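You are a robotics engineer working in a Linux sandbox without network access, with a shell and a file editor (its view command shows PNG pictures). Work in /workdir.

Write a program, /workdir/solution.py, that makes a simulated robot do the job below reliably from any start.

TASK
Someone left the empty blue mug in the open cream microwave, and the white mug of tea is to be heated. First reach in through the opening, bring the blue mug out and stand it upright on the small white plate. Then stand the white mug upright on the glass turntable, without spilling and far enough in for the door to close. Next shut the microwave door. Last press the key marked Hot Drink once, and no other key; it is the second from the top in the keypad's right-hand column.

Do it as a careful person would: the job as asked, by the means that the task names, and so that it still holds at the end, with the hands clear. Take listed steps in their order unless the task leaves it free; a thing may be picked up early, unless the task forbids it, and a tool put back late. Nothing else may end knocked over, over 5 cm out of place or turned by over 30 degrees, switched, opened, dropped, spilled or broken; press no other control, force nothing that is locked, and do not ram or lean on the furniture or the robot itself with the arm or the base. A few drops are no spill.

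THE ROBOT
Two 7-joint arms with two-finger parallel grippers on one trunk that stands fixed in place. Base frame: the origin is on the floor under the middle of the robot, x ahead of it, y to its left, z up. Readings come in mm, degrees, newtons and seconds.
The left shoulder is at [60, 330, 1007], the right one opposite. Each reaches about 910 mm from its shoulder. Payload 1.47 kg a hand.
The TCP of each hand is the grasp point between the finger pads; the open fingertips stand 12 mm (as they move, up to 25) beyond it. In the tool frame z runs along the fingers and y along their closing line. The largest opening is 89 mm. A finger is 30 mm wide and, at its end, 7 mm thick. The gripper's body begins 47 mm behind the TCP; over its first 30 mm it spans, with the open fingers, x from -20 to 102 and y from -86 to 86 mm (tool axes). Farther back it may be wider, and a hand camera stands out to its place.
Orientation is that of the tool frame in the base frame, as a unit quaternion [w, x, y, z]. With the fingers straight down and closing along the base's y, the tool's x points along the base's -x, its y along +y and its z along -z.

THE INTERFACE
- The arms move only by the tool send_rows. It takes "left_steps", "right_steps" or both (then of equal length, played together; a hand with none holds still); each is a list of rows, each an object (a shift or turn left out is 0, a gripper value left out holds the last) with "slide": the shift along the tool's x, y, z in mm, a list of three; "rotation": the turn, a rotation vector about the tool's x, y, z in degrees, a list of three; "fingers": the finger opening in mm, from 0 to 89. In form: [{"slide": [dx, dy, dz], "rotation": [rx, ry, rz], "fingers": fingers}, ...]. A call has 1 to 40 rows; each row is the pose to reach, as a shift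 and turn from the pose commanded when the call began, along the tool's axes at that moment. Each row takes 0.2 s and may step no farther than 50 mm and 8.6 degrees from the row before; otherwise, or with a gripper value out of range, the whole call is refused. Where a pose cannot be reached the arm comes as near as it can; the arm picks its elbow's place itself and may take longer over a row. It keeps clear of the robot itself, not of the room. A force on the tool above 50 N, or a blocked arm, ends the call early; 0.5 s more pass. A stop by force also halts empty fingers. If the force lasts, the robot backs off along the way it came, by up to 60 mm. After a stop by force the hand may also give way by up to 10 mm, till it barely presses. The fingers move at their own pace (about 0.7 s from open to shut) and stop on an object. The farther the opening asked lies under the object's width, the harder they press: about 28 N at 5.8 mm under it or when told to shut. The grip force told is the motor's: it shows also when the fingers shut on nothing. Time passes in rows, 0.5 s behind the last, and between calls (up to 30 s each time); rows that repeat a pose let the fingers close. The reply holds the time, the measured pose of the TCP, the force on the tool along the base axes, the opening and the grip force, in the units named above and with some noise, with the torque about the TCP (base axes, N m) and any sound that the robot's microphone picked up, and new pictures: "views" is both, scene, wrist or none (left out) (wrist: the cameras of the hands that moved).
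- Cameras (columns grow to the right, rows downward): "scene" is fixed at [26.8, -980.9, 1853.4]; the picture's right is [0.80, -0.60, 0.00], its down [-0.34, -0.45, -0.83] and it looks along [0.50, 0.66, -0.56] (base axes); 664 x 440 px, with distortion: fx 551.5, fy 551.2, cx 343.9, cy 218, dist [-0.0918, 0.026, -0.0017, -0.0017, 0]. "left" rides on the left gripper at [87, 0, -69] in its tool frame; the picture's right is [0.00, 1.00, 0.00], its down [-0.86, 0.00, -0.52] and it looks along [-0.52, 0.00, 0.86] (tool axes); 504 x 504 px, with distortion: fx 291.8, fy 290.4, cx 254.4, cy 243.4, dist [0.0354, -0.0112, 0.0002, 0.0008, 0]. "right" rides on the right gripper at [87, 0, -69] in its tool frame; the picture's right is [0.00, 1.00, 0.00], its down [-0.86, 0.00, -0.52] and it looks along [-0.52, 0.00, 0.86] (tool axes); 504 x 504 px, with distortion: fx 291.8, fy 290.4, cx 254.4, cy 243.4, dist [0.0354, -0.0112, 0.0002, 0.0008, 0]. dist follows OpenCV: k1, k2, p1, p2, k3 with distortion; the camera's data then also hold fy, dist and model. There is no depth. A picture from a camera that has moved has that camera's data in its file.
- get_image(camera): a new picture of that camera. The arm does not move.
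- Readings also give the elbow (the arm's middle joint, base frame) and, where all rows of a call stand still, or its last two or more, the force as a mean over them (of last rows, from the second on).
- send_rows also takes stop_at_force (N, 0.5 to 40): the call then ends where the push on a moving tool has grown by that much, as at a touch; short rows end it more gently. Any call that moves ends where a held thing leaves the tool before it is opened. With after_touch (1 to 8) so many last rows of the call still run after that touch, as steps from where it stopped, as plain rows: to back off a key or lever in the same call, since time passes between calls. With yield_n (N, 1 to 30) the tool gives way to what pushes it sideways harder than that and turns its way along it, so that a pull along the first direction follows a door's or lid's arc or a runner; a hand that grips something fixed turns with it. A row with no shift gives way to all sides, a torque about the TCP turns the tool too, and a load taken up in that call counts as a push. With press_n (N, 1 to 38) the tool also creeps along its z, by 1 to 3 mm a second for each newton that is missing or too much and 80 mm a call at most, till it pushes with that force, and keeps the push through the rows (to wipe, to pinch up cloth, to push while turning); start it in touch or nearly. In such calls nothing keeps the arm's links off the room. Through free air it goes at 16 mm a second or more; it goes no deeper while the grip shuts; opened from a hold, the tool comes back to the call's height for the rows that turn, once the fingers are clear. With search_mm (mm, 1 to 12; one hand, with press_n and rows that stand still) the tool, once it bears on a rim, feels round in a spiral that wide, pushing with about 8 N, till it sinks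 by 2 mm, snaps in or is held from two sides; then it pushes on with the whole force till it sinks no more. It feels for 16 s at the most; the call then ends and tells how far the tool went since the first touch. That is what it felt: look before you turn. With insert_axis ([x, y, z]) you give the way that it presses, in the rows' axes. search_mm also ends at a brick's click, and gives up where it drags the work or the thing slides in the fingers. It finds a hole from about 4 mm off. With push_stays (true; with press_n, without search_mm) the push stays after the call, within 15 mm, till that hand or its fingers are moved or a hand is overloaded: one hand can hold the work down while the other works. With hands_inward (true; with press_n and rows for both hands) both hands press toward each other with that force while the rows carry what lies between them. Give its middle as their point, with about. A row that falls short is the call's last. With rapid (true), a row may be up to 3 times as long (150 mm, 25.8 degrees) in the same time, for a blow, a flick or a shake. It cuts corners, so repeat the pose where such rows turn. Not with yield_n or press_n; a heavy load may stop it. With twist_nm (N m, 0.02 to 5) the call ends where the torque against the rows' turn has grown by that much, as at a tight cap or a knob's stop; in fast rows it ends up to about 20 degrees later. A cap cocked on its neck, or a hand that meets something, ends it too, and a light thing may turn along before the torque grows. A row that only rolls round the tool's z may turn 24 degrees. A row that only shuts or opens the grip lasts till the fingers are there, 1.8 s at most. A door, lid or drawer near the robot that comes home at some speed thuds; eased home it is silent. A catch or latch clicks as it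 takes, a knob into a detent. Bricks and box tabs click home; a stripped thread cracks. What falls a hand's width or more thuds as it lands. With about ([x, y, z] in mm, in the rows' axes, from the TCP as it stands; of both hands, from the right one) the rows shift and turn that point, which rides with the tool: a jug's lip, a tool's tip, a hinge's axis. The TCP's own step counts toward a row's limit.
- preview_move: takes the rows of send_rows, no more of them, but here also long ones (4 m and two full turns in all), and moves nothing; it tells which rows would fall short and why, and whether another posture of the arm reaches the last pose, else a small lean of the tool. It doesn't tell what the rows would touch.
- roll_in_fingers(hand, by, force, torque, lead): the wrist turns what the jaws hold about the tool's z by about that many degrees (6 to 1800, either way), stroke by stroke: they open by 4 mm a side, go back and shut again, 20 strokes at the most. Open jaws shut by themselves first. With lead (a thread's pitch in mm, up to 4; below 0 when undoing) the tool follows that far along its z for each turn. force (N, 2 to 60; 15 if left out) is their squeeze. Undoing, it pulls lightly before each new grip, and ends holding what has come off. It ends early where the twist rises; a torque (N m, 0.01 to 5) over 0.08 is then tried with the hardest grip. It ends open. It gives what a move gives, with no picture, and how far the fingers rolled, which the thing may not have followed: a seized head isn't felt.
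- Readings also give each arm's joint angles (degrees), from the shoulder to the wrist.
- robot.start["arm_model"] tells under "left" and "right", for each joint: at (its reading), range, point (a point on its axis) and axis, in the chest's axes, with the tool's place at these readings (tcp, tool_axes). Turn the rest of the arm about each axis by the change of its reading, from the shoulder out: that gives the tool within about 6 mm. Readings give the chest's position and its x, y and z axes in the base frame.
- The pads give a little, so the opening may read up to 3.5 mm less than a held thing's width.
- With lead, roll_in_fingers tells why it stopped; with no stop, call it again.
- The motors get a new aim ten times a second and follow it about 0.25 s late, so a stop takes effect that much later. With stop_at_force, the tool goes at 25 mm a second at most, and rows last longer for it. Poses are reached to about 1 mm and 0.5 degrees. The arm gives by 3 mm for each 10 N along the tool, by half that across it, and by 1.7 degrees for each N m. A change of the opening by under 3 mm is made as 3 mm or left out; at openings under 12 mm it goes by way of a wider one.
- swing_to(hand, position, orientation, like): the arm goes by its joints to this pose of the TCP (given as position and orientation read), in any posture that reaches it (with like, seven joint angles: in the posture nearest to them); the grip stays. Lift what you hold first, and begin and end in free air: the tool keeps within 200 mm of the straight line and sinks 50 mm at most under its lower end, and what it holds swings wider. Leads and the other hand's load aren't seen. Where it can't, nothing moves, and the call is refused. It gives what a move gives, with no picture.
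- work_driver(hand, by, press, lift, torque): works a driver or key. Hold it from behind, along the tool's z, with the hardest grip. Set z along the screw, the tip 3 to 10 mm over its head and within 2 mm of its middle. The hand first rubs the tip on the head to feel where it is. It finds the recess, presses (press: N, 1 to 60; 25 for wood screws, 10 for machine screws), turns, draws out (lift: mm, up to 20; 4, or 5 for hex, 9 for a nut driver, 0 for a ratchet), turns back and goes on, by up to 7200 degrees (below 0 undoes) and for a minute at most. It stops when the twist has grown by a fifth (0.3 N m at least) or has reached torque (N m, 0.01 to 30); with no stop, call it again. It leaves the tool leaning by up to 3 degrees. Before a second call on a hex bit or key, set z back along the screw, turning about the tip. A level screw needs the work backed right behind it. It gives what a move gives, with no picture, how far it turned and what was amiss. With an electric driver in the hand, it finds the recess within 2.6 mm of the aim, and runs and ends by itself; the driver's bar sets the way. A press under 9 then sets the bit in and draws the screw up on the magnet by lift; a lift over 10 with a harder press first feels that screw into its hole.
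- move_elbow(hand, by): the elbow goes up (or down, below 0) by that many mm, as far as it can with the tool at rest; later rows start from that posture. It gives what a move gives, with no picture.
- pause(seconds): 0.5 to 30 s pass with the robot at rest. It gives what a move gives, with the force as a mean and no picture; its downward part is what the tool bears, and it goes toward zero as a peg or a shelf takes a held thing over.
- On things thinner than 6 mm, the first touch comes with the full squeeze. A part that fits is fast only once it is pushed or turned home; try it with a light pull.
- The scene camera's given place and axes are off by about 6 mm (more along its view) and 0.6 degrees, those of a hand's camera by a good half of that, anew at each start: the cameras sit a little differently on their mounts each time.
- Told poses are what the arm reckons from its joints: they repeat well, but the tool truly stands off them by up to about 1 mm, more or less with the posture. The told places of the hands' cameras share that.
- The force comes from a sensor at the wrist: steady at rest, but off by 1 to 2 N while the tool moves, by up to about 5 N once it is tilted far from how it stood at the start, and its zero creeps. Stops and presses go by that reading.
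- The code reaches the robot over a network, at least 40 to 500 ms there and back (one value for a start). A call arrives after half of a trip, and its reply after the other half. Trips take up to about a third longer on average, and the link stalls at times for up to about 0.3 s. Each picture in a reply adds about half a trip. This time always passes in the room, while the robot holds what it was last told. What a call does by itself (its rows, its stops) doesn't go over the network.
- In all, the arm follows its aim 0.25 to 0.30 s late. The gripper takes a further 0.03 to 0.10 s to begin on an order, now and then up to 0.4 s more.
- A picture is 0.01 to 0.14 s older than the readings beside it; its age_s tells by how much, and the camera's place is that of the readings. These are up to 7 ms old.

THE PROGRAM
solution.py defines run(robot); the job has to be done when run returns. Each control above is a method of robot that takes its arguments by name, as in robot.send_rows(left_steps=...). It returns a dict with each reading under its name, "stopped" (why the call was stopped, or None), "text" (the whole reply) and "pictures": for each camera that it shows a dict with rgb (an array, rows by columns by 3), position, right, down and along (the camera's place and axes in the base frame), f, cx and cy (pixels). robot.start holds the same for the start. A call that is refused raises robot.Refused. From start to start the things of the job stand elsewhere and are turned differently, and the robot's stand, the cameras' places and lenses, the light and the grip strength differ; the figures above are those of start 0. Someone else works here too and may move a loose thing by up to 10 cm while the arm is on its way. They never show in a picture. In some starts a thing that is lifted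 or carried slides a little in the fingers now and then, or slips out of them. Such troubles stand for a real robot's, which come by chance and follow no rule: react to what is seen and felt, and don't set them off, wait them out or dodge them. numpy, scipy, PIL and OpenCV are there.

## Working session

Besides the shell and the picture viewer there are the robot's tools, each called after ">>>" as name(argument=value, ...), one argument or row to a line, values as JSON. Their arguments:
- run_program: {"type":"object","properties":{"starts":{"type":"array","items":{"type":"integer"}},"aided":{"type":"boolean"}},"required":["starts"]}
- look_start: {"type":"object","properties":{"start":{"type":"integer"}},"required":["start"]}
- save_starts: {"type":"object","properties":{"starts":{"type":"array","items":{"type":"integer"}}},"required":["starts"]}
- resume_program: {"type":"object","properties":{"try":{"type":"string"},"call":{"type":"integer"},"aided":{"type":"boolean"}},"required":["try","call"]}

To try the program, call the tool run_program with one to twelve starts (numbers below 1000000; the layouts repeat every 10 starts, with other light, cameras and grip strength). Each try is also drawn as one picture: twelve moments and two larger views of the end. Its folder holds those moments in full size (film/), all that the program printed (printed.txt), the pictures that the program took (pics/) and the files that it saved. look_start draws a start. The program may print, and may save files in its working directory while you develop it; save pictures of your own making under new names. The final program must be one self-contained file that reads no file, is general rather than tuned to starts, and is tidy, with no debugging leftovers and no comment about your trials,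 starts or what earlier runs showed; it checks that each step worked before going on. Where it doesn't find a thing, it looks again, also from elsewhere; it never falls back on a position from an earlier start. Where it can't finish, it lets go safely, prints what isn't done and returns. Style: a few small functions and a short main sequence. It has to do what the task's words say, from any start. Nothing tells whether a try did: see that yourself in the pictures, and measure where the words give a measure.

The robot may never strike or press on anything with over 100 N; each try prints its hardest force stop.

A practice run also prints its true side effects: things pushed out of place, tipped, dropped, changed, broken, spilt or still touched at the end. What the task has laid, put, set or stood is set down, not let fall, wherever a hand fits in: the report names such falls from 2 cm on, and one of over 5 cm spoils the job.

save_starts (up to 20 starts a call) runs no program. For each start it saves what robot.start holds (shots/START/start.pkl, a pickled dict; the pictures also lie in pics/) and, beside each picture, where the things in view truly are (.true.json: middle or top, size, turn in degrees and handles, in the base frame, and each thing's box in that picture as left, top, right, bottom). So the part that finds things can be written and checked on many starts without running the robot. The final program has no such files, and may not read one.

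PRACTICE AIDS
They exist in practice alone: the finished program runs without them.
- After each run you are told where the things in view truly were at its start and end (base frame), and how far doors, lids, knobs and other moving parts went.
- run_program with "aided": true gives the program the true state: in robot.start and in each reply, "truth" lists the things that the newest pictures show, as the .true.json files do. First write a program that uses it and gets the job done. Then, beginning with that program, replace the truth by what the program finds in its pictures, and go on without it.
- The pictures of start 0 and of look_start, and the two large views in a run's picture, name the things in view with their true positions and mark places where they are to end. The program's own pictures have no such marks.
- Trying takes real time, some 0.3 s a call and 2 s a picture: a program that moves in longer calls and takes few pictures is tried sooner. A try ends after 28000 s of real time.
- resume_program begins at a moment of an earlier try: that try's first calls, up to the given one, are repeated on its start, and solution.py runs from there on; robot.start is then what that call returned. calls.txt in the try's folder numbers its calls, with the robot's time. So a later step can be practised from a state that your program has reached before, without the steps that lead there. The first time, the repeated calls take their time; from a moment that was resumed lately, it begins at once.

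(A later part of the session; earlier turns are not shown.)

>>> run_program(
  starts=[30,31,33,35,36,37,38,39],
  aided=true,
)

```text
start 30: the program ran to its end; ended at 351 s after 187 calls; force stops 0; side effects: none; picture: runs/020_start30/film.png
truly, at the start (base frame, mm): mug middle [813.0, 244.0, 996.0], turned -160.0 degrees; side plate middle [796.0, -323.0, 880.0], turned -83.0 degrees; mug middle [552.0, -201.0, 917.0], turned -118.0 degrees; microwave turntable top [892.0, 257.0, 948.0], turned -90.0 degrees; microwave door middle [537.0, 447.0, 1039.0], turned to 90.0 degrees (shut 0.0, open 100.0); hot drink key middle [714.0, -17.0, 1068.0], slid to -0.0 (shut 0.0, open 1.0); reheat key middle [714.0, -17.0, 1094.0], slid to -0.0 (shut 0.0, open 1.0); power level key middle [715.0, 20.0, 1096.0], slid to -0.0 (shut 0.0, open 1.0); three key middle [714.0, 6.0, 1076.0], slid to -0.0 (shut 0.0, open 1.0); two key middle [715.0, 20.0, 1076.0], slid to -0.0 (shut 0.0, open 1.0); soup key middle [714.0, -17.0, 1045.0], slid to -0.0 (shut 0.0, open 1.0); six key middle [714.0, 6.0, 1056.0], slid to -0.0 (shut 0.0, open 1.0); one key middle [715.0, 34.0, 1076.0], slid to -0.0 (shut 0.0, open 1.0); five key middle [715.0, 20.0, 1056.0], slid to -0.0 (shut 0.0, open 1.0); baked potato key middle [714.0, -17.0, 1023.0], slid to -0.0 (shut 0.0, open 1.0); nine key middle [714.0, 6.0, 1035.0], slid to -0.0 (shut 0.0, open 1.0)
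truly, at the end (base frame, mm): mug middle [783.0, -314.0, 924.0], turned 150.0 degrees; side plate middle [796.0, -323.0, 880.0], turned -83.0 degrees; mug middle [871.0, 224.0, 996.0], turned -28.0 degrees; microwave door middle [738.0, 254.0, 1039.0], turned to 0.0 degrees (shut 0.0, open 100.0); hot drink key middle [714.0, -17.0, 1068.0], slid to -0.0 (shut 0.0, open 1.0)
truly, parts that move: microwave door turns from 0 (shut) to 100 (open) degrees: 90 at the start, -0 to 90 on the way, 0 at the end; hot drink key slides from 0 (shut) to 1 (open) mm: -0 at the start, -0 to -0 on the way, -0 at the end; reheat key slides from 0 (shut) to 1 (open) mm: -0 at the start, -0 to -0 on the way, -0 at the end; power level key slides from 0 (shut) to 1 (open) mm: -0 at the start, -0 to -0 on the way, -0 at the end; three key slides from 0 (shut) to 1 (open) mm: -0 at the start, -0 to -0 on the way, -0 at the end; two key slides from 0 (shut) to 1 (open) mm: -0 at the start, -0 to -0 on the way, -0 at the end; soup key slides from 0 (shut) to 1 (open) mm: -0 at the start, -0 to -0 on the way, -0 at the end; six key slides from 0 (shut) to 1 (open) mm: -0 at the start, -0 to -0 on the way, -0 at the end

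start 31: the program ran to its end; ended at 390 s after 177 calls; force stops 0; side effects: none; picture: runs/020_start31/film.png
truly, at the start (base frame, mm): mug middle [763.0, 294.0, 996.0], turned -160.0 degrees; side plate middle [763.0, -216.0, 880.0], turned 73.0 degrees; mug middle [523.0, -188.0, 917.0], turned 126.0 degrees; microwave door middle [487.0, 497.0, 1039.0], turned to 90.0 degrees (shut 0.0, open 100.0); hot drink key middle [664.0, 33.0, 1068.0], slid to -0.0 (shut 0.0, open 1.0); power level key middle [665.0, 70.0, 1096.0], slid to -0.0 (shut 0.0, open 1.0); one key middle [665.0, 84.0, 1076.0], slid to -0.0 (shut 0.0, open 1.0); reheat key middle [664.0, 33.0, 1094.0], slid to -0.0 (shut 0.0, open 1.0); two key middle [665.0, 70.0, 1076.0], slid to -0.0 (shut 0.0, open 1.0); four key middle [665.0, 84.0, 1056.0], slid to -0.0 (shut 0.0, open 1.0); three key middle [664.0, 56.0, 1076.0], slid to -0.0 (shut 0.0, open 1.0); five key middle [665.0, 70.0, 1056.0], slid to -0.0 (shut 0.0, open 1.0); seven key middle [665.0, 84.0, 1035.0], slid to -0.0 (shut 0.0, open 1.0); six key middle [664.0, 56.0, 1056.0], slid to -0.0 (shut 0.0, open 1.0); eight key middle [665.0, 70.0, 1035.0], slid to -0.0 (shut 0.0, open 1.0); timer key middle [665.0, 84.0, 1014.0], slid to -0.0 (shut 0.0, open 1.0)
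truly, at the end (base frame, mm): mug middle [754.0, -207.0, 924.0], turned 137.0 degrees; side plate middle [763.0, -216.0, 880.0], turned 73.0 degrees; mug middle [819.0, 291.0, 996.0], turned 29.0 degrees; microwave door middle [688.0, 304.0, 1039.0], turned to 0.0 degrees (shut 0.0, open 100.0); hot drink key middle [664.0, 33.0, 1068.0], slid to -0.0 (shut 0.0, open 1.0); left wall cupboard door middle [659.0, 325.0, 1758.0], turned to 0.0 degrees (shut 0.0, open 108.0)
truly, parts that move: microwave door turns from 0 (shut) to 100 (open) degrees: 90 at the start, -0 to 90 on the way, 0 at the end; hot drink key slides from 0 (shut) to 1 (open) mm: -0 at the start, -0 to -0 on the way, -0 at the end; power level key slides from 0 (shut) to 1 (open) mm: -0 at the start, -0 to -0 on the way, -0 at the end; one key slides from 0 (shut) to 1 (open) mm: -0 at the start, -0 to -0 on the way, -0 at the end; reheat key slides from 0 (shut) to 1 (open) mm: -0 at the start, -0 to -0 on the way, -0 at the end; two key slides from 0 (shut) to 1 (open) mm: -0 at the start, -0 to -0 on the way, -0 at the end; four key slides from 0 (shut) to 1 (open) mm: -0 at the start, -0 to -0 on the way, -0 at the end; three key slides from 0 (shut) to 1 (open) mm: -0 at the start, -0 to -0 on the way, -0 at the end

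start 33: the program ran to its end; ended at 332 s after 184 calls; force stops 0; side effects: none; picture: runs/020_start33/film.png
truly, at the start (base frame, mm): mug middle [863.0, 294.0, 996.0], turned -160.0 degrees; side plate middle [830.0, -226.0, 880.0], turned -180.0 degrees; mug middle [610.0, -171.0, 917.0], turned 142.0 degrees; microwave door middle [587.0, 497.0, 1039.0], turned to 90.0 degrees (shut 0.0, open 100.0); hot drink key middle [764.0, 33.0, 1068.0], slid to -0.0 (shut 0.0, open 1.0); reheat key middle [764.0, 33.0, 1094.0], slid to -0.0 (shut 0.0, open 1.0); power level key middle [765.0, 70.0, 1096.0], slid to -0.0 (shut 0.0, open 1.0); three key middle [764.0, 56.0, 1076.0], slid to -0.0 (shut 0.0, open 1.0); soup key middle [764.0, 33.0, 1045.0], slid to -0.0 (shut 0.0, open 1.0); two key middle [765.0, 70.0, 1076.0], slid to -0.0 (shut 0.0, open 1.0); six key middle [764.0, 56.0, 1056.0], slid to -0.0 (shut 0.0, open 1.0); one key middle [765.0, 84.0, 1076.0], slid to -0.0 (shut 0.0, open 1.0); five key middle [765.0, 70.0, 1056.0], slid to -0.0 (shut 0.0, open 1.0); baked potato key middle [764.0, 33.0, 1023.0], slid to -0.0 (shut 0.0, open 1.0); nine key middle [764.0, 56.0, 1035.0], slid to -0.0 (shut 0.0, open 1.0)
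truly, at the end (base frame, mm): mug middle [814.0, -217.0, 924.0], turned 150.0 degrees; side plate middle [830.0, -226.0, 880.0], turned -180.0 degrees; mug middle [924.0, 281.0, 996.0], turned -1.0 degrees; microwave door middle [788.0, 304.0, 1039.0], turned to 0.0 degrees (shut 0.0, open 100.0); hot drink key middle [764.0, 33.0, 1068.0], slid to -0.0 (shut 0.0, open 1.0)
truly, parts that move: microwave door turns from 0 (shut) to 100 (open) degrees: 90 at the start, -0 to 90 on the way, 0 at the end; hot drink key slides from 0 (shut) to 1 (open) mm: -0 at the start, -0 to -0 on the way, -0 at the end; reheat key slides from 0 (shut) to 1 (open) mm: -0 at the start, -0 to -0 on the way, -0 at the end; power level key slides from 0 (shut) to 1 (open) mm: -0 at the start, -0 to -0 on the way, -0 at the end; three key slides from 0 (shut) to 1 (open) mm: -0 at the start, -0 to -0 on the way, -0 at the end; soup key slides from 0 (shut) to 1 (open) mm: -0 at the start, -0 to -0 on the way, -0 at the end; two key slides from 0 (shut) to 1 (open) mm: -0 at the start, -0 to -0 on the way, -0 at the end; six key slides from 0 (shut) to 1 (open) mm: -0 at the start, -0 to -0 on the way, -0 at the end

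start 35: the program ran to its end; ended at 388 s after 194 calls; force stops 0; side effects: none; picture: runs/020_start35/film.png
truly, at the start (base frame, mm): mug middle [863.0, 194.0, 996.0], turned -160.0 degrees; side plate middle [961.0, -299.0, 880.0], turned 107.0 degrees; mug middle [746.0, -202.0, 917.0], turned 77.0 degrees; microwave door middle [587.0, 397.0, 1039.0], turned to 90.0 degrees (shut 0.0, open 100.0); hot drink key middle [764.0, -67.0, 1068.0], slid to -0.0 (shut 0.0, open 1.0)
truly, at the end (base frame, mm): mug middle [946.0, -306.0, 924.0], turned -160.0 degrees; side plate middle [961.0, -299.0, 880.0], turned 107.0 degrees; mug middle [922.0, 221.0, 996.0], turned 40.0 degrees; microwave door middle [788.0, 204.0, 1039.0], turned to 0.0 degrees (shut 0.0, open 100.0); hot drink key middle [764.0, -67.0, 1068.0], slid to -0.0 (shut 0.0, open 1.0)
truly, parts that move: microwave door turns from 0 (shut) to 100 (open) degrees: 90 at the start, -0 to 92.8 on the way, 0 at the end; hot drink key slides from 0 (shut) to 1 (open) mm: -0 at the start, -0 to -0 on the way, -0 at the end; one key slides from 0 (shut) to 1 (open) mm: -0 at the start, -0 to -0 on the way, -0 at the end; power level key slides from 0 (shut) to 1 (open) mm: -0 at the start, -0 to -0 on the way, -0 at the end; two key slides from 0 (shut) to 1 (open) mm: -0 at the start, -0 to -0 on the way, -0 at the end; four key slides from 0 (shut) to 1 (open) mm: -0 at the start, -0 to -0 on the way, -0 at the end; three key slides from 0 (shut) to 1 (open) mm: -0 at the start, -0 to -0 on the way, -0 at the end; five key slides from 0 (shut) to 1 (open) mm: -0 at the start, -0 to -0 on the way, -0 at the end

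start 36: the program ran to its end; ended at 412 s after 208 calls; force stops 0; side effects: none; picture: runs/020_start36/film.png
truly, at the start (base frame, mm): mug middle [763.0, 194.0, 996.0], turned -160.0 degrees; side plate middle [943.0, -307.0, 880.0], turned 78.0 degrees; mug middle [580.0, -130.0, 917.0], turned -127.0 degrees; microwave door middle [487.0, 397.0, 1039.0], turned to 90.0 degrees (shut 0.0, open 100.0); hot drink key middle [664.0, -67.0, 1068.0], slid to -0.0 (shut 0.0, open 1.0); reheat key middle [664.0, -67.0, 1094.0], slid to -0.0 (shut 0.0, open 1.0); one key middle [665.0, -16.0, 1076.0], slid to -0.0 (shut 0.0, open 1.0); power level key middle [665.0, -30.0, 1096.0], slid to -0.0 (shut 0.0, open 1.0); two key middle [665.0, -30.0, 1076.0], slid to -0.0 (shut 0.0, open 1.0); four key middle [665.0, -16.0, 1056.0], slid to -0.0 (shut 0.0, open 1.0); three key middle [664.0, -44.0, 1076.0], slid to -0.0 (shut 0.0, open 1.0); five key middle [665.0, -30.0, 1056.0], slid to -0.0 (shut 0.0, open 1.0); seven key middle [665.0, -16.0, 1035.0], slid to -0.0 (shut 0.0, open 1.0); six key middle [664.0, -44.0, 1056.0], slid to -0.0 (shut 0.0, open 1.0); eight key middle [665.0, -30.0, 1035.0], slid to -0.0 (shut 0.0, open 1.0); soup key middle [664.0, -67.0, 1045.0], slid to -0.0 (shut 0.0, open 1.0)
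truly, at the end (base frame, mm): mug middle [928.0, -305.0, 924.0], turned 164.0 degrees; side plate middle [943.0, -307.0, 880.0], turned 78.0 degrees; mug middle [821.0, 173.0, 996.0], turned -31.0 degrees; microwave door middle [688.0, 204.0, 1039.0], turned to 0.0 degrees (shut 0.0, open 100.0); hot drink key middle [664.0, -67.0, 1068.0], slid to -0.0 (shut 0.0, open 1.0); mug middle [744.0, 19.0, 1465.0], turned -92.0 degrees; left wall cupboard door middle [659.0, 225.0, 1758.0], turned to 0.0 degrees (shut 0.0, open 108.0)
truly, parts that move: microwave door turns from 0 (shut) to 100 (open) degrees: 90 at the start, -0 to 90 on the way, 0 at the end; hot drink key slides from 0 (shut) to 1 (open) mm: -0 at the start, -0 to -0 on the way, -0 at the end; reheat key slides from 0 (shut) to 1 (open) mm: -0 at the start, -0 to -0 on the way, -0 at the end; one key slides from 0 (shut) to 1 (open) mm: -0 at the start, -0 to -0 on the way, -0 at the end; power level key slides from 0 (shut) to 1 (open) mm: -0 at the start, -0 to -0 on the way, -0 at the end; two key slides from 0 (shut) to 1 (open) mm: -0 at the start, -0 to -0 on the way, -0 at the end; four key slides from 0 (shut) to 1 (open) mm: -0 at the start, -0 to -0 on the way, -0 at the end; three key slides from 0 (shut) to 1 (open) mm: -0 at the start, -0 to -0 on the way, -0 at the end

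start 37: the program ran to its end; ended at 504 s after 216 calls; force stops 0; side effects: none; picture: runs/020_start37/film.png
truly, at the start (base frame, mm): mug middle [863.0, 194.0, 996.0], turned -160.0 degrees; side plate middle [931.0, -291.0, 880.0], turned -130.0 degrees; mug middle [656.0, -118.0, 917.0], turned 146.0 degrees; microwave door middle [587.0, 397.0, 1039.0], turned to 90.0 degrees (shut 0.0, open 100.0); hot drink key middle [764.0, -67.0, 1068.0], slid to -0.0 (shut 0.0, open 1.0); reheat key middle [764.0, -67.0, 1094.0], slid to -0.0 (shut 0.0, open 1.0); power level key middle [765.0, -30.0, 1096.0], slid to -0.0 (shut 0.0, open 1.0); three key middle [764.0, -44.0, 1076.0], slid to -0.0 (shut 0.0, open 1.0); two key middle [765.0, -30.0, 1076.0], slid to -0.0 (shut 0.0, open 1.0); soup key middle [764.0, -67.0, 1045.0], slid to -0.0 (shut 0.0, open 1.0); six key middle [764.0, -44.0, 1056.0], slid to -0.0 (shut 0.0, open 1.0); one key middle [765.0, -16.0, 1076.0], slid to -0.0 (shut 0.0, open 1.0); five key middle [765.0, -30.0, 1056.0], slid to -0.0 (shut 0.0, open 1.0); four key middle [765.0, -16.0, 1056.0], slid to -0.0 (shut 0.0, open 1.0); nine key middle [764.0, -44.0, 1035.0], slid to -0.0 (shut 0.0, open 1.0); baked potato key middle [764.0, -67.0, 1023.0], slid to -0.0 (shut 0.0, open 1.0)
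truly, at the end (base frame, mm): mug middle [912.0, -290.0, 924.0], turned 180.0 degrees; side plate middle [931.0, -291.0, 880.0], turned -130.0 degrees; microwave door middle [788.0, 204.0, 1039.0], turned to 0.0 degrees (shut 0.0, open 100.0); hot drink key middle [764.0, -67.0, 1068.0], slid to -0.0 (shut 0.0, open 1.0)
truly, parts that move: microwave door turns from 0 (shut) to 100 (open) degrees: 90 at the start, -0 to 90 on the way, 0 at the end; hot drink key slides from 0 (shut) to 1 (open) mm: -0 at the start, -0 to -0 on the way, -0 at the end; reheat key slides from 0 (shut) to 1 (open) mm: -0 at the start, -0 to -0 on the way, -0 at the end; power level key slides from 0 (shut) to 1 (open) mm: -0 at the start, -0 to -0 on the way, -0 at the end; three key slides from 0 (shut) to 1 (open) mm: -0 at the start, -0 to -0 on the way, -0 at the end; two key slides from 0 (shut) to 1 (open) mm: -0 at the start, -0 to -0 on the way, -0 at the end; soup key slides from 0 (shut) to 1 (open) mm: -0 at the start, -0 to -0 on the way, -0 at the end; six key slides from 0 (shut) to 1 (open) mm: -0 at the start, -0 to -0 on the way, -0 at the end
Taking a new hold: it found no way there; nothing moved

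start 38: the program ran to its end; ended at 306 s after 163 calls; force stops 0; side effects: none; picture: runs/020_start38/film.png
truly, at the start (base frame, mm): mug middle [473.0, 748.0, 996.0], turned -115.0 degrees; side plate middle [915.0, 371.0, 880.0], turned -114.0 degrees; mug middle [565.0, 324.0, 917.0], turned 113.0 degrees; microwave door middle [134.0, 696.0, 1039.0], turned to 90.0 degrees (shut 0.0, open 100.0); hot drink key middle [587.0, 493.0, 1068.0], slid to -0.0 (shut 0.0, open 1.0); one key middle [552.0, 530.0, 1076.0], slid to -0.0 (shut 0.0, open 1.0); power level key middle [562.0, 520.0, 1096.0], slid to -0.0 (shut 0.0, open 1.0); four key middle [552.0, 530.0, 1056.0], slid to -0.0 (shut 0.0, open 1.0); two key middle [562.0, 520.0, 1076.0], slid to -0.0 (shut 0.0, open 1.0); glass turntable tray middle [520.0, 813.0, 951.0], turned -45.0 degrees
truly, at the end (base frame, mm): mug middle [900.0, 362.0, 924.0], turned -156.0 degrees; side plate middle [915.0, 371.0, 880.0], turned -114.0 degrees; microwave door middle [412.0, 702.0, 1039.0], turned to 0.0 degrees (shut 0.0, open 100.0); hot drink key middle [587.0, 493.0, 1068.0], slid to -0.0 (shut 0.0, open 1.0); power level key middle [562.0, 520.0, 1096.0], slid to -0.0 (shut 0.0, open 1.0); reheat key middle [587.0, 493.0, 1094.0], slid to -0.0 (shut 0.0, open 1.0); three key middle [571.0, 510.0, 1076.0], slid to -0.0 (shut 0.0, open 1.0); two key middle [562.0, 520.0, 1076.0], slid to -0.0 (shut 0.0, open 1.0); one key middle [552.0, 530.0, 1076.0], slid to -0.0 (shut 0.0, open 1.0); six key middle [571.0, 510.0, 1056.0], slid to -0.0 (shut 0.0, open 1.0); five key middle [562.0, 520.0, 1056.0], slid to -0.0 (shut 0.0, open 1.0); four key middle [552.0, 530.0, 1056.0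], slid to -0.0 (shut 0.0, open 1.0); soup key middle [587.0, 493.0, 1045.0], slid to -0.0 (shut 0.0, open 1.0); nine key middle [571.0, 510.0, 1035.0], slid to -0.0 (shut 0.0, open 1.0); eight key middle [562.0, 520.0, 1035.0], slid to -0.0 (shut 0.0, open 1.0); seven key middle [552.0, 530.0, 1035.0], slid to -0.0 (shut 0.0, open 1.0)
truly, parts that move: microwave door turns from 0 (shut) to 100 (open) degrees: 90 at the start, -0 to 90 on the way, 0 at the end; hot drink key slides from 0 (shut) to 1 (open) mm: -0 at the start, -0 to -0 on the way, -0 at the end; one key slides from 0 (shut) to 1 (open) mm: -0 at the start, -0 to -0 on the way, -0 at the end; power level key slides from 0 (shut) to 1 (open) mm: -0 at the start, -0 to -0 on the way, -0 at the end; four key slides from 0 (shut) to 1 (open) mm: -0 at the start, -0 to -0 on the way, -0 at the end; two key slides from 0 (shut) to 1 (open) mm: -0 at the start, -0 to -0 on the way, -0 at the end; reheat key slides from 0 (shut) to 1 (open) mm: -0 at the start, -0 to -0 on the way, -0 at the end; three key slides from 0 (shut) to 1 (open) mm: -0 at the start, -0 to -0 on the way, -0 at the end

start 39: the program ran to its end; ended at 323 s after 178 calls; force stops 0; side effects: none; picture: runs/020_start39/film.png
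truly, at the start (base frame, mm): mug middle [763.0, 294.0, 996.0], turned -160.0 degrees; side plate middle [935.0, -266.0, 880.0], turned -176.0 degrees; mug middle [574.0, -90.0, 917.0], turned -97.0 degrees; microwave door middle [487.0, 497.0, 1039.0], turned to 90.0 degrees (shut 0.0, open 100.0); hot drink key middle [664.0, 33.0, 1068.0], slid to -0.0 (shut 0.0, open 1.0); reheat key middle [664.0, 33.0, 1094.0], slid to -0.0 (shut 0.0, open 1.0); power level key middle [665.0, 70.0, 1096.0], slid to -0.0 (shut 0.0, open 1.0); three key middle [664.0, 56.0, 1076.0], slid to -0.0 (shut 0.0, open 1.0); two key middle [665.0, 70.0, 1076.0], slid to -0.0 (shut 0.0, open 1.0); soup key middle [664.0, 33.0, 1045.0], slid to -0.0 (shut 0.0, open 1.0); six key middle [664.0, 56.0, 1056.0], slid to -0.0 (shut 0.0, open 1.0); one key middle [665.0, 84.0, 1076.0], slid to -0.0 (shut 0.0, open 1.0); five key middle [665.0, 70.0, 1056.0], slid to -0.0 (shut 0.0, open 1.0); four key middle [665.0, 84.0, 1056.0], slid to -0.0 (shut 0.0, open 1.0); nine key middle [664.0, 56.0, 1035.0], slid to -0.0 (shut 0.0, open 1.0); baked potato key middle [664.0, 33.0, 1023.0], slid to -0.0 (shut 0.0, open 1.0)
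truly, at the end (base frame, mm): mug middle [922.0, -257.0, 924.0], turned 164.0 degrees; side plate middle [935.0, -266.0, 880.0], turned -176.0 degrees; mug middle [824.0, 281.0, 996.0], turned 0.0 degrees; microwave door middle [688.0, 304.0, 1039.0], turned to 0.0 degrees (shut 0.0, open 100.0); hot drink key middle [664.0, 33.0, 1068.0], slid to -0.0 (shut 0.0, open 1.0); left wall cupboard door middle [659.0, 325.0, 1758.0], turned to 0.0 degrees (shut 0.0, open 108.0)
truly, parts that move: microwave door turns from 0 (shut) to 100 (open) degrees: 90 at the start, -0 to 90 on the way, 0 at the end; hot drink key slides from 0 (shut) to 1 (open) mm: -0 at the start, -0 to -0 on the way, -0 at the end; reheat key slides from 0 (shut) to 1 (open) mm: -0 at the start, -0 to -0 on the way, -0 at the end; power level key slides from 0 (shut) to 1 (open) mm: -0 at the start, -0 to -0 on the way, -0 at the end; three key slides from 0 (shut) to 1 (open) mm: -0 at the start, -0 to -0 on the way, -0 at the end; two key slides from 0 (shut) to 1 (open) mm: -0 at the start, -0 to -0 on the way, -0 at the end; soup key slides from 0 (shut) to 1 (open) mm: -0 at the start, -0 to -0 on the way, -0 at the end; six key slides from 0 (shut) to 1 (open) mm: -0 at the start, -0 to -0 on the way, -0 at the end
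```

```bash
cd /workdir; pgrep -af pt.py; grep -E "FAIL|\([0-9][0-9]\)" /tmp/p1.txt /tmp/p2.txt | cut -c1-200; wc -l /tmp/p?.txt; cat build.sh; wc -l src/*; cat src/3_arm.py src/5_job.py
```

```text
/tmp/p2.txt:6 8 blue[ 147. -147.] -157 (18)bLp5 bLp20 
/tmp/p2.txt:9 8 blue[ 184. -229.] -170 (11)bLp5 bLp20 
/tmp/p2.txt:12 8 blue[ 178. -241.] -160 (12)bLp5s-10 bLp20 
/tmp/p2.txt:15 8 blue[ 183. -214.] -158 (20)bLp5s-10 bLp20 
/tmp/p2.txt:18 6 blue[ 166. -261.] -150 FAIL 0 no way found to move the mug
/tmp/p2.txt:18 8 blue[ 166. -152.] -152 (20)bLp5 bLp20 
  19 /tmp/p1.txt
  50 /tmp/p2.txt
  69 total
#!/bin/bash
cd /workdir; cat src/[1-9]_*.py > solution.py; [ "$1" = final ] || cat src/devlog.py >> solution.py; python -c "import ast;ast.parse(open('solution.py').read())"; wc -l solution.py
  114 src/1_geom.py
  198 src/2_see.py
  178 src/3_arm.py
  154 src/4_plan.py
  314 src/5_job.py
   31 src/collect.py
   37 src/devlog.py
    6 src/x_key.py
   13 src/x_pinch.py
   12 src/x_swing.py
 1057 total

# ---------------------------------------------------------------- one arm

class Arm:
    """One arm with its hand camera. `base` is the robot's pose in the working frame."""

    def __init__(self, robot, side):
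        self.robot, self.side, self.reply, self.clicks = robot, side, robot.start, 0
        self.base, self.camera_shift = np.eye(4), np.zeros(3)
        self.random, self.trail = np.random.default_rng(0), []
        model = robot.start["arm_model"][side]
        self.zero, self.limits = np.array(model["at"]), np.array(model["range"]).T
        self.axes = unit(np.array(model["axis"]))
        self.points = np.add(model["point"], robot.start["chest position"])
        self.tool = self.pose()
        elbow, wrist = self.points[3], self.points[5]
        forearm = self.axes[4] * np.sign(self.axes[4] @ (elbow - wrist))
        self.balls = np.array([elbow, elbow] + [wrist + d * forearm for d in (90, 170, 260, 250)])
        self.balls += np.outer((-40, 65, 0, 0, 0, 62), self.axes[3])    # cover elbow and forearm

    def order(self, control, **arguments):
        """Call one of the robot's controls; tells why it stopped, if it did."""
        self.reply = control(**arguments)
        self.clicks += "click" in self.reply["text"]
        return self.reply["stopped"]

    def read(self, name):
        return np.array(self.reply[f"{self.side}_{name}"])

    def pose(self):
        pose = frame(self.read("position"))
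        pose[:3, :3] = Rotation.from_quat(np.roll(self.read("orientation"), -1)).as_matrix()
        return self.base @ pose

    def shoulder(self):
        return self.base[:3] @ np.r_[self.points[0], 1]

    def links(self, joints):
        """How each link has moved at N postures, and the N tool poses."""
        link, links = self.base, []
        for axis, point, angle in zip(self.axes, self.points, np.radians(joints - self.zero).T):
            step = np.tile(np.eye(4), (len(joints), 1, 1))
            step[:, :3, :3] = Rotation.from_rotvec(angle[:, None] * axis).as_matrix()
            step[:, :3, 3] = point - step[:, :3, :3] @ point
            link = link @ step
            links.append(link)
        return np.array(links), link @ self.tool

    def solve(self, poses, bend):
        """Elbow-up postures for N poses, the wrist bent up (-1) or down (1); NaN if none."""
        joints = np.tile([0, 10 - 15 * bend, 0, 110, 0, 55. * bend, 0], (len(poses), 1))
        azimuth = heading(poses[:, :3, 3] - 200 * poses[:, :3, 2] - self.shoulder())
        joints[:, 0] = (azimuth - heading(self.base[:, 0])) * self.axes[0, 2]
        for _ in range(25):
            links, tool = self.links(joints)
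            axes = np.einsum("jnab,jb->nja", links[..., :3, :3], self.axes)
            points = np.einsum("jnab,jb->nja", links[..., :3, :], np.c_[self.points, np.ones(7)])
            effect = np.dstack([np.cross(axes, tool[:, None, :3, 3] - points) / 300, axes])
            effect[:, 2] = 0
            turn = Rotation.from_matrix(poses[:, :3, :3] @ tool[:, :3, :3].swapaxes(1, 2))
            miss = np.hstack([(poses - tool)[:, :3, 3] / 300, turn.as_rotvec()])
            step = np.linalg.solve(effect @ effect.swapaxes(1, 2) + 1e-4 * np.eye(7),
                                   effect @ miss[..., None])[..., 0]
            step /= np.maximum(1, 2.5 * abs(step).max(1, keepdims=True))
            joints = (joints + np.degrees(step) + 178) % 360 - 178
        joints[(abs(miss).max(1) > 0.003) | (bend * joints[:, 5] < -10)] = np.nan
        return joints

    def room(self, joints, solids):
        """Gap between the arm and the solids at N postures."""
        links, tool = self.links(joints)
        wrist = self.points[5] + np.outer([-35, 35], self.axes[5])
        centres = np.hstack([placed(tool, HAND[:, :3]), placed(links[3], self.balls),
                             placed(links[4], wrist)])
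        return clearance(centres, np.r_[HAND[:, 3], 65, 60, 55, 55, 65, 58, 56, 56], solids)

    def strain(self, joints, solids):
        """How awkward each of N postures is; infinite if it can't be taken."""
        failed, joints = np.isnan(joints[:, 0]), np.nan_to_num(joints)
        gap = self.room(joints, solids)
        slack = np.minimum(joints - self.limits[0], self.limits[1] - joints).min(1)
        slack = np.minimum(slack, joints[:, 3] - 25)
        lacks = xyz((35 - gap) / 15, (15 - gap) / 4, (30 - slack) / 12, 1.25 - abs(joints[:, 5]) / 20)
        strain = (lacks.clip(0) ** 2).sum(1) + ((joints[:, [4, 6]] / (90, 150)) ** 2).sum(1)
        return np.where(failed | (gap < 3) | (slack < 7), np.inf, strain)

    def hop(self, joints, pose=None):
        """Go by the joints to a nearby posture, or to the pose that it stands for."""
        pose = np.linalg.inv(self.base) @ (self.links(joints[None])[1][0] if pose is None else pose)
        turn = np.roll(Rotation.from_matrix(pose[:3, :3]).as_quat(), 1)
        if self.order(self.robot.swing_to, hand=self.side, position=pose[:3, 3].tolist(),
                      orientation=turn.tolist(), like=joints.tolist()):
            raise Trouble(self.reply["stopped"])

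    def settle(self, joints):
        """Bring the elbow back if it has strayed from the planned posture."""
        if abs(self.read("joint angles") - joints).max() > 10:
            self.hop(joints, self.pose())

    def free_way(self, goal, solids):
        """A short way to a posture that keeps off the solids, by way of two other postures."""
        now = self.read("joint angles")
        ends, shape = np.array([now, goal]), (240, 2, 7)
        scatter = np.array([25, 20, 0, 30, 30, 30, 0.])
        detours = (READY - ends) * (np.arange(7) > 0) + self.random.normal(0, scatter, shape)
        vias = ends + detours * self.random.uniform(-0.4, 1, (240, 2, 1)).clip(0)
        for _ in range(6):
            vias = vias.clip(np.minimum(ends, ROOMY[0]), np.maximum(ends, ROOMY[1]))
            ways = np.hstack([[[now]] * 240, vias, [[goal]] * 240])
            gaps = self.room(np.linspace(ways[:, :-1], ways[:, 1:], 16, axis=2).reshape(-1, 7),
                             solids).reshape(240, 3, 16)
            turns = abs(np.diff(ways, axis=1))[..., :6].max(2)
            length = turns * (1 + ((50 - gaps).clip(0) ** 2).mean(2) / 100) + 15 * (turns > 1)
            order = np.argsort(length.sum(1) - 25 * gaps.min((1, 2)).clip(max=25))
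            gaps = gaps[order[0]].ravel()
            if gaps.min() > min(25, gaps[0] - 3, gaps[-1] - 3):
                break
            vias = np.tile(vias[order[:12]], (20, 1, 1))
            vias[12:] += self.random.normal(0, scatter / 2, shape)[12:]
        if gaps.min() < min(3, gaps[0] - 3):
            raise Trouble(f"no free way for the {self.side} arm")
        return ways[order[0]]

    def swing(self, goal, solids, pose=None):
        """Take the empty hand to a posture, or to the pose that it stands for."""
        for _ in range(4):
            way, hops = self.free_way(goal, solids), []
            for a, b in zip(way, way[1:]):
                stride = 20 if self.room(np.linspace(a, b, 16), solids).min() < 100 else 50
                hops += list(np.linspace(a, b, int(abs(b - a)[:6].max() / stride + 1.99))[1:])
            try:
                for joints in hops[:-1]:
                    self.hop(joints)
                self.hop(goal, pose)
                return self.settle(goal)
            except self.robot.Refused:
                continue
        raise Trouble(f"the {self.side} arm is in its own way")

    def follow(self, poses, **options):
        """Take the tool through the poses, a row each; tells why it stopped, if it did."""
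        for first in range(0, len(poses), 40):
            steps = np.linalg.inv(self.pose()) @ poses[first:first + 40]
            turns = Rotation.from_matrix(steps[:, :3, :3]).as_rotvec(degrees=True)
            rows = [{"slide": step[:3, 3].tolist(), "rotation": turn.tolist()}
                    for step, turn in zip(steps, turns)]
            if self.order(self.robot.send_rows, **{self.side + "_steps": rows}, **options):
                break
        return self.reply["stopped"]

    def line(self, pose, step=20, **options):
        return self.follow(between(self.pose(), pose, step), **options)

    def glide(self, poses, posture, **options):
        """Follow a stretch of a planned way."""
        self.trail += list(poses)
        if self.follow(poses, **options):
            raise Trouble(self.reply["stopped"])
        self.settle(posture)

    def retrace(self):
        """Go back along the stretches followed since the last grip."""
        if self.trail:
            trail = np.array(self.trail)
            self.follow(trail[apart(trail, self.pose()).argmin()::-1], stop_at_force=15)

    def grip(self, opening):
        self.trail = []
        self.order(self.robot.send_rows, **{self.side + "_steps": [{"fingers": opening}]})
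        return self.read("gripper_width")

    def holding(self):
        return 8 < self.read("gripper_width") < 85

    def look(self):
        picture = self.robot.get_image(camera=self.side)["pictures"][self.side]
        return View(picture, self.base, self.pose()[:3, :3] @ self.camera_shift)



# ---------------------------------------------------------------- the job

OVEN_SPOTS = [(130, -192, 0)]                   # where to look for things, the likeliest first
COUNTER_SPOTS = [(-130, -610, 0), (160, -730, 0), (-200, -780, 0), (-110, -400, 0), (-110, -200, 0)]


class Kitchen:
    """What is known of the room, and the steps of the job."""

    def __init__(self, robot):
        self.robot, self.troubles = robot, (Trouble, robot.Refused)
        self.arms = [Arm(robot, "left"), Arm(robot, "right")]
        self.arm = self.arms[0]                 # the one at work
        self.mugs, self.plate, self.door, self.hold = {}, None, DOOR_OPEN, None

    def solids(self, without=None):
        solids = FURNITURE + self.door * (without != "door")
        if self.plate is not None:
            solids.append(post(self.plate, COUNTER + PLATE_RIM, PLATE_RADIUS))
        for colour, mug in self.mugs.items():
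            if colour != without:
                top = mug[2, 3] + MUG_HEIGHT
                solids += [post(mug[:, 3], top, MUG_RADIUS), post(mug @ (60, 0, 0, 1), top, 18)]
        return solids

    def ground(self, point):
        """The spot under the point where a mug would stand."""
        if in_oven(point) and point[0] > 20:
            return np.r_[point[:2], TURNTABLE]
        dished = self.plate is not None and np.hypot(*(point - self.plate)[:2]) < PLATE_RADIUS
        return np.r_[point[:2], COUNTER + PLATE_WELL * dished]

    def go(self, arm, joints, pose=None):
        """Swing an arm to a posture, with the other one parked out of its way."""
        if arm is not self.arm:
            self.go(self.arm, READY)
            self.arm = arm
        other = self.arms[arm is self.arms[0]]
        parked = np.linspace(other.shoulder(), other.pose()[:3, 3], 4)
        arm.swing(joints, self.solids() + [post(point, 1700, 100, 1300) for point in parked], pose)

    def inspect(self, target, yaws, pitches, distances):
        """A view of the target from whichever of these directions and distances is handiest."""
        poses = pointing(target, *combinations(yaws, pitches, distances))
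        options = [(arm, arm.solve(poses, bend)) for arm in self.arms for bend in (-1, 1)]
        strain = np.array([arm.strain(joints, self.solids()) + (arm is not self.arm)
                           for arm, joints in options])
        if np.isinf(strain).all():
            raise Trouble("no place to look from")
        option, best = np.unravel_index(strain.argmin(), strain.shape)
        self.go(options[option][0], options[option][1][best], poses[best])
        return self.arm.look()

    def views(self, spots):
        """Each spot with a view of it, then with a second one from elsewhere."""
        for spot in map(self.ground, np.array(spots, float)):
            if in_oven(spot):
                aims = [(yaws, (8, 15, 22), (160, 190, 220)) for yaws in ((8, 20), (-15, -8))]
            else:
                aims = [(range(-80, 81, 20), pitches, (190, 240)) for pitches in ((35, 45), (25, 60))]
            for aim in aims:
                yield self.inspect(spot + (0, 0, 60), *aim), spot

    def wake(self):
        """Raise both hands, and true up each camera by how it shows its own fingers."""
        for arm in self.arms[::-1]:
            raised = arm.pose()
            raised[2, 3] = 1290
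            arm.line(raised, 40)
            arm.swing(READY, UNSEEN)
            arm.camera_shift = -fit(lambda shifts, eye: placed(arm.pose() @ frame(shifts), FINGERS),
                                    [arm.look()], np.zeros(3), (10, 10, 10))[0]

    def find_oven(self):
        for pan in (0, 35, -35, 60, 15):
            for arm in self.arms:
                arm.base = np.eye(4)
            if pan:
                self.arm.swing(np.r_[pan * self.arm.axes[0, 2], READY[1:]], UNSEEN)
            base = search_oven(self.arm.look())
            if base is None:
                continue
            for arm in self.arms:
                arm.base = base
            middle = np.array([0, -250, 1060])
            view = self.inspect(middle, (-20, -10, 0), (30, 35), (270, 300))
            found, score = fit(rigid(OVEN - middle), [view], np.r_[middle, 0], (25, 25, 3, 5))
            if score > 0.55:
                error = frame(np.r_[found[:2], middle[2]], found[3]) @ frame(-middle)
                for arm in self.arms:
                    arm.base = np.linalg.inv(error) @ base
                return
            self.arm.swing(READY, self.solids())
        raise Trouble("the microwave is not to be seen")

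    def find_plate(self):
        known = [] if self.plate is None else [self.plate]
        for view, spot in self.views(known + COUNTER_SPOTS[1:] + COUNTER_SPOTS[:1]):
            found = search_plate(view, spot, 330)
            if found is not None:
                self.plate = found
                return
        raise Trouble("the plate is not to be seen")

    def find_mug(self, colour, spots):
        known = [self.mugs[colour][:3, 3]] if colour in self.mugs else []
        others = [mug[:3, 3] for name, mug in self.mugs.items() if name != colour]
        for view, spot in self.views(known + spots):
            found = search_mug(view, colour, spot, 130 if in_oven(spot) else 260)
            if found is None or any(np.linalg.norm(found[:3, 3] - other) < 50 for other in others):
                continue
            if not in_oven(spot) and np.linalg.norm(found[:3, 3] - spot) > 70:
                self.mugs[colour] = found
                view = next(self.views([found[:3, 3]]))[0]
            found = search_mug(view, colour, self.ground(found[:3, 3]), 30)
            if found is not None:
                self.mugs[colour] = found
                return
        raise Trouble(f"the {colour} mug is not to be seen standing upright")

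    def relays(self, colour):
        """Poses on free counter where a mug can wait for a new hold."""
        spots = np.vstack([xyz(*combinations((-115,), range(-250, -850, -80)), COUNTER),
                           xyz(10, (-620, -720, -820), COUNTER),
                           np.r_[self.mugs[colour][:2, 3], COUNTER]])
        standing = [solid for solid in self.solids(colour) if solid[5] > COUNTER]
        spots = spots[clearance(spots[:, None], MUG_RADIUS, standing) > 42]
        return frame(spots[:, None], np.arange(0, 360, 20)).reshape(-1, 4, 4)

    def sight(self, colour):
        """Bring the mug's pose up to date from where the hand is; tells how far off it was."""
        view, expected = self.arm.look(), self.mugs[colour]
        mug = refine_mug(view, expected, 25 if by_handle(self.hold.grasp) else 0.01)
        if mug is None:
            self.find_mug(colour, COUNTER_SPOTS + OVEN_SPOTS)
            return np.inf
        self.mugs[colour] = mug
        return np.linalg.norm((mug - expected) @ (50, 0, 0, 1))

    def held(self):
        """Where the mug in the hand is thought to be."""
        return self.arm.pose() @ np.linalg.inv(self.hold.grasp)

    def slip(self, view):
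        """See how the mug hangs and correct the hold if it has slid; tells by how much."""
        tool, expected = self.arm.pose(), self.held()
        mug = held_mug(view, expected, tool)
        lean = np.arccos(min(1, mug[2, 2]))
        mug = frame(mug[:3, 3] - (0, 0, MUG_RADIUS * lean), heading(mug[:, 0]))
        slip = np.linalg.norm((mug - expected)[:3, 3] * (0.4, 0.4, 1))
        NOTE("hang", (mug - expected)[:3, 3], round(np.degrees(lean), 1))
        if slip < 6.5:
            return 0
        self.hold = self.hold._replace(grasp=np.linalg.inv(mug) @ tool)
        return float(slip)

    def plate_has_moved(self, view):
        hull = arc(MUG_RADIUS + 4, *combinations((0, MUG_HEIGHT), np.radians(range(0, 360, 30))))
        view.ignore(placed(self.held()[None], hull)[0])
        found = search_plate(view, self.plate, 115, enough=0.25)
        if found is None or np.linalg.norm(found - self.plate) < 12:
            return False
        self.plate = found
        return True

    def pick(self, grasp):
        arm = self.arm
        arm.line(drawn_back(grasp))
        if arm.line(grasp, 10, stop_at_force=6):
            raise Trouble("the hand met something on its way to the mug")
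        width = arm.grip(0)
        if not (10 < width < 15.5 or 72 < width < 83):
            raise Trouble("the fingers did not close squarely on the mug")
        if arm.line(UP @ grasp, 5, stop_at_force=12) or self.slip(arm.look()) > 10:
            raise Trouble("the mug did not come up with the hand")

    def way_to(self, colour, places):
        """A way for the held mug to the nearest of the places that it can get to, or None."""
        mug, solids = self.held(), self.solids(colour)
        nearest = sorted(places, key=lambda place: apart(place, mug))[:60]
        return next(filter(None, (route(self.hold, mug, UP @ end, solids) for end in nearest)), None)

    def carry(self, colour, place):
        """Take the held mug over the place, or over free counter if it needs a new hold."""
        way, slid = self.way_to(colour, [place]), 0
        while way:
            poses, posture = way.pop(0)
            tight = in_oven((poses @ np.linalg.inv(self.hold.grasp))[..., 3])
            self.arm.glide(poses, posture, **({"stop_at_force": 10} if tight.any() else {}))
            view = self.arm.look()
            slip = self.slip(view)
            slid += slip
            if slip and way and not (tight[-1] and in_oven(place[:, 3])):
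                way = (self.way_to(colour, [place] * (slid < 20))
                       or self.way_to(colour, self.relays(colour)) or way)
            elif not way and on_plate(place) and slid < 20 and self.plate_has_moved(view):
                place = frame(self.plate, heading(place[:, 0]))
                way = self.way_to(colour, [place]) or self.way_to(colour, self.relays(colour))
        if way is None:
            raise Trouble("no way on with the mug")

    def put_down(self, colour):
        """Lower what the hand holds until it stands, let go and draw back."""
        arm, mug = self.arm, self.held()
        if arm.holding():
            below = frame((0, 0, COUNTER - mug[2, 3] - 50)) @ arm.pose()
            arm.line(below, 3, stop_at_force=5)
        if arm.trail:
            self.mugs[colour] = frame(self.ground(mug[:3, 3]), heading(mug[:, 0]))
        arm.grip(OPEN)
        arm.line(drawn_back(arm.pose()), 15)

    def bring(self, colour, goals, handle_cost):
        """Move a mug, in as many holds as it takes, until it is seen standing at its goal."""
        for _ in range(12):
            mug = self.mugs[colour]
            if np.linalg.norm((goals() - mug)[:, :3, 3], axis=1).min() < 18:
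                return
            self.hold, skew, place = next_move(self.arms, mug, goals(), self.relays(colour),
                                               self.solids(colour), handle_cost)
            arm, bend, grasp = self.hold
            NOTE("plan", colour, arm.side, bend, skew, grasp[:3, 3], grasp[:3, 2], place[:3, 3], heading(place[:, 0]))
            grasp = frame((0, 0, 0), skew) @ grasp
            waiting = drawn_back(mug @ grasp)
            self.go(arm, arm.solve(waiting[None], bend)[0], waiting)
            if self.sight(colour) > 20:
                continue
            try:
                self.pick(self.mugs[colour] @ grasp)
                self.carry(colour, place)
            except self.troubles as trouble:
                print("Taking a new hold:", trouble)
                if arm.holding():
                    arm.retrace()
            self.put_down(colour)
            self.sight(colour)
            if on_plate(place):
                self.find_plate()
        raise Trouble(f"the {colour} mug does not stay where it belongs")

    def survey(self):
        self.wake()
        self.find_oven()
        self.find_mug("blue", OVEN_SPOTS)
        self.find_mug("white", COUNTER_SPOTS)
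        self.find_plate()

    def blue_to_plate(self):
        self.bring("blue", lambda: frame(self.plate, np.arange(0, 360, 10)), handle_cost=1.5)

    def white_to_turntable(self):
        aside, yaw = combinations((0, -25), range(0, 360, 10))
        self.bring("white", lambda: frame(xyz(125, aside - 192, TURNTABLE), yaw), handle_cost=8)

    def shut_door(self):
        """Sweep the door round with shut fingers, then ease it home until the latch clicks."""
        arm = self.arms[0]
        poses, postures = door_sweep(arm, self.solids("door"))
        above = frame((0, 0, 70)) @ poses[0]
        self.go(arm, arm.solve(above[None], 1)[0], above)
        NOTE("door")
        arm.grip(0)
        if arm.line(poses[0], stop_at_force=8):
            raise Trouble("the fingers did not get behind the door")
        arm.clicks = 0
        for stretch in stretches(poses, postures):
            arm.glide(*stretch, stop_at_force=15)
        self.door = DOOR_SHUT
        for force in (16, 30):
            arm.line(frame((66, 0, 0)) @ poses[-1], 2, stop_at_force=force)
            home = (arm.pose() @ NAIL)[0] > KEY[0] - 6
            arm.line(frame((-25, 0, 0)) @ poses[-1])
            if home and arm.clicks:
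                arm.grip(OPEN)
                return
        raise Trouble("the door did not latch")

    def press_key(self):
        """Touch Hot Drink with the edge of the shut fingertips; again only if it did not answer."""
        for distance in (90, 120, 70):
            view, arm = self.inspect(KEY, (-8, 0, 8), (18, 25), (distance,)), self.arm
            shift, score = fit(rigid(KEYPAD), [view], np.zeros(4), (3, 10, 10, 0))
            if score < 0.35:
                continue
            arm.grip(0)
            away, arm.clicks = arm.pose(), 0
            touch = frame(KEY + shift[:3] - away[:3] @ NAIL) @ away
            before, beyond = frame((-14, 0, 0)) @ touch, frame((10, 0, 0)) @ touch
            arm.line(before)
            arm.follow(np.vstack([between(arm.pose(), beyond, 1), [before]]),
                       stop_at_force=5, after_touch=1)
            arm.line(away)
            NOTE("lit", display_lit(view), display_lit(arm.look()))
            if arm.clicks or display_lit(arm.look()):
                return
        raise Trouble("the key did not answer")


def run(robot):
    kitchen = Kitchen(robot)
    steps = [("find the microwave, the mugs and the plate", kitchen.survey),
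             ("stand the blue mug on the plate", kitchen.blue_to_plate),
             ("stand the white mug on the turntable", kitchen.white_to_turntable),
             ("shut the door", kitchen.shut_door),
             ("press Hot Drink", kitchen.press_key),
             ("draw the hand back", lambda: kitchen.go(kitchen.arm, READY))]
    for done, (_, step) in enumerate(steps):
        try:
            step()
        except kitchen.troubles as trouble:
            print(f"Stopped: {trouble}. Not done:", "; ".join(name for name, _ in steps[done:]))
            return
```

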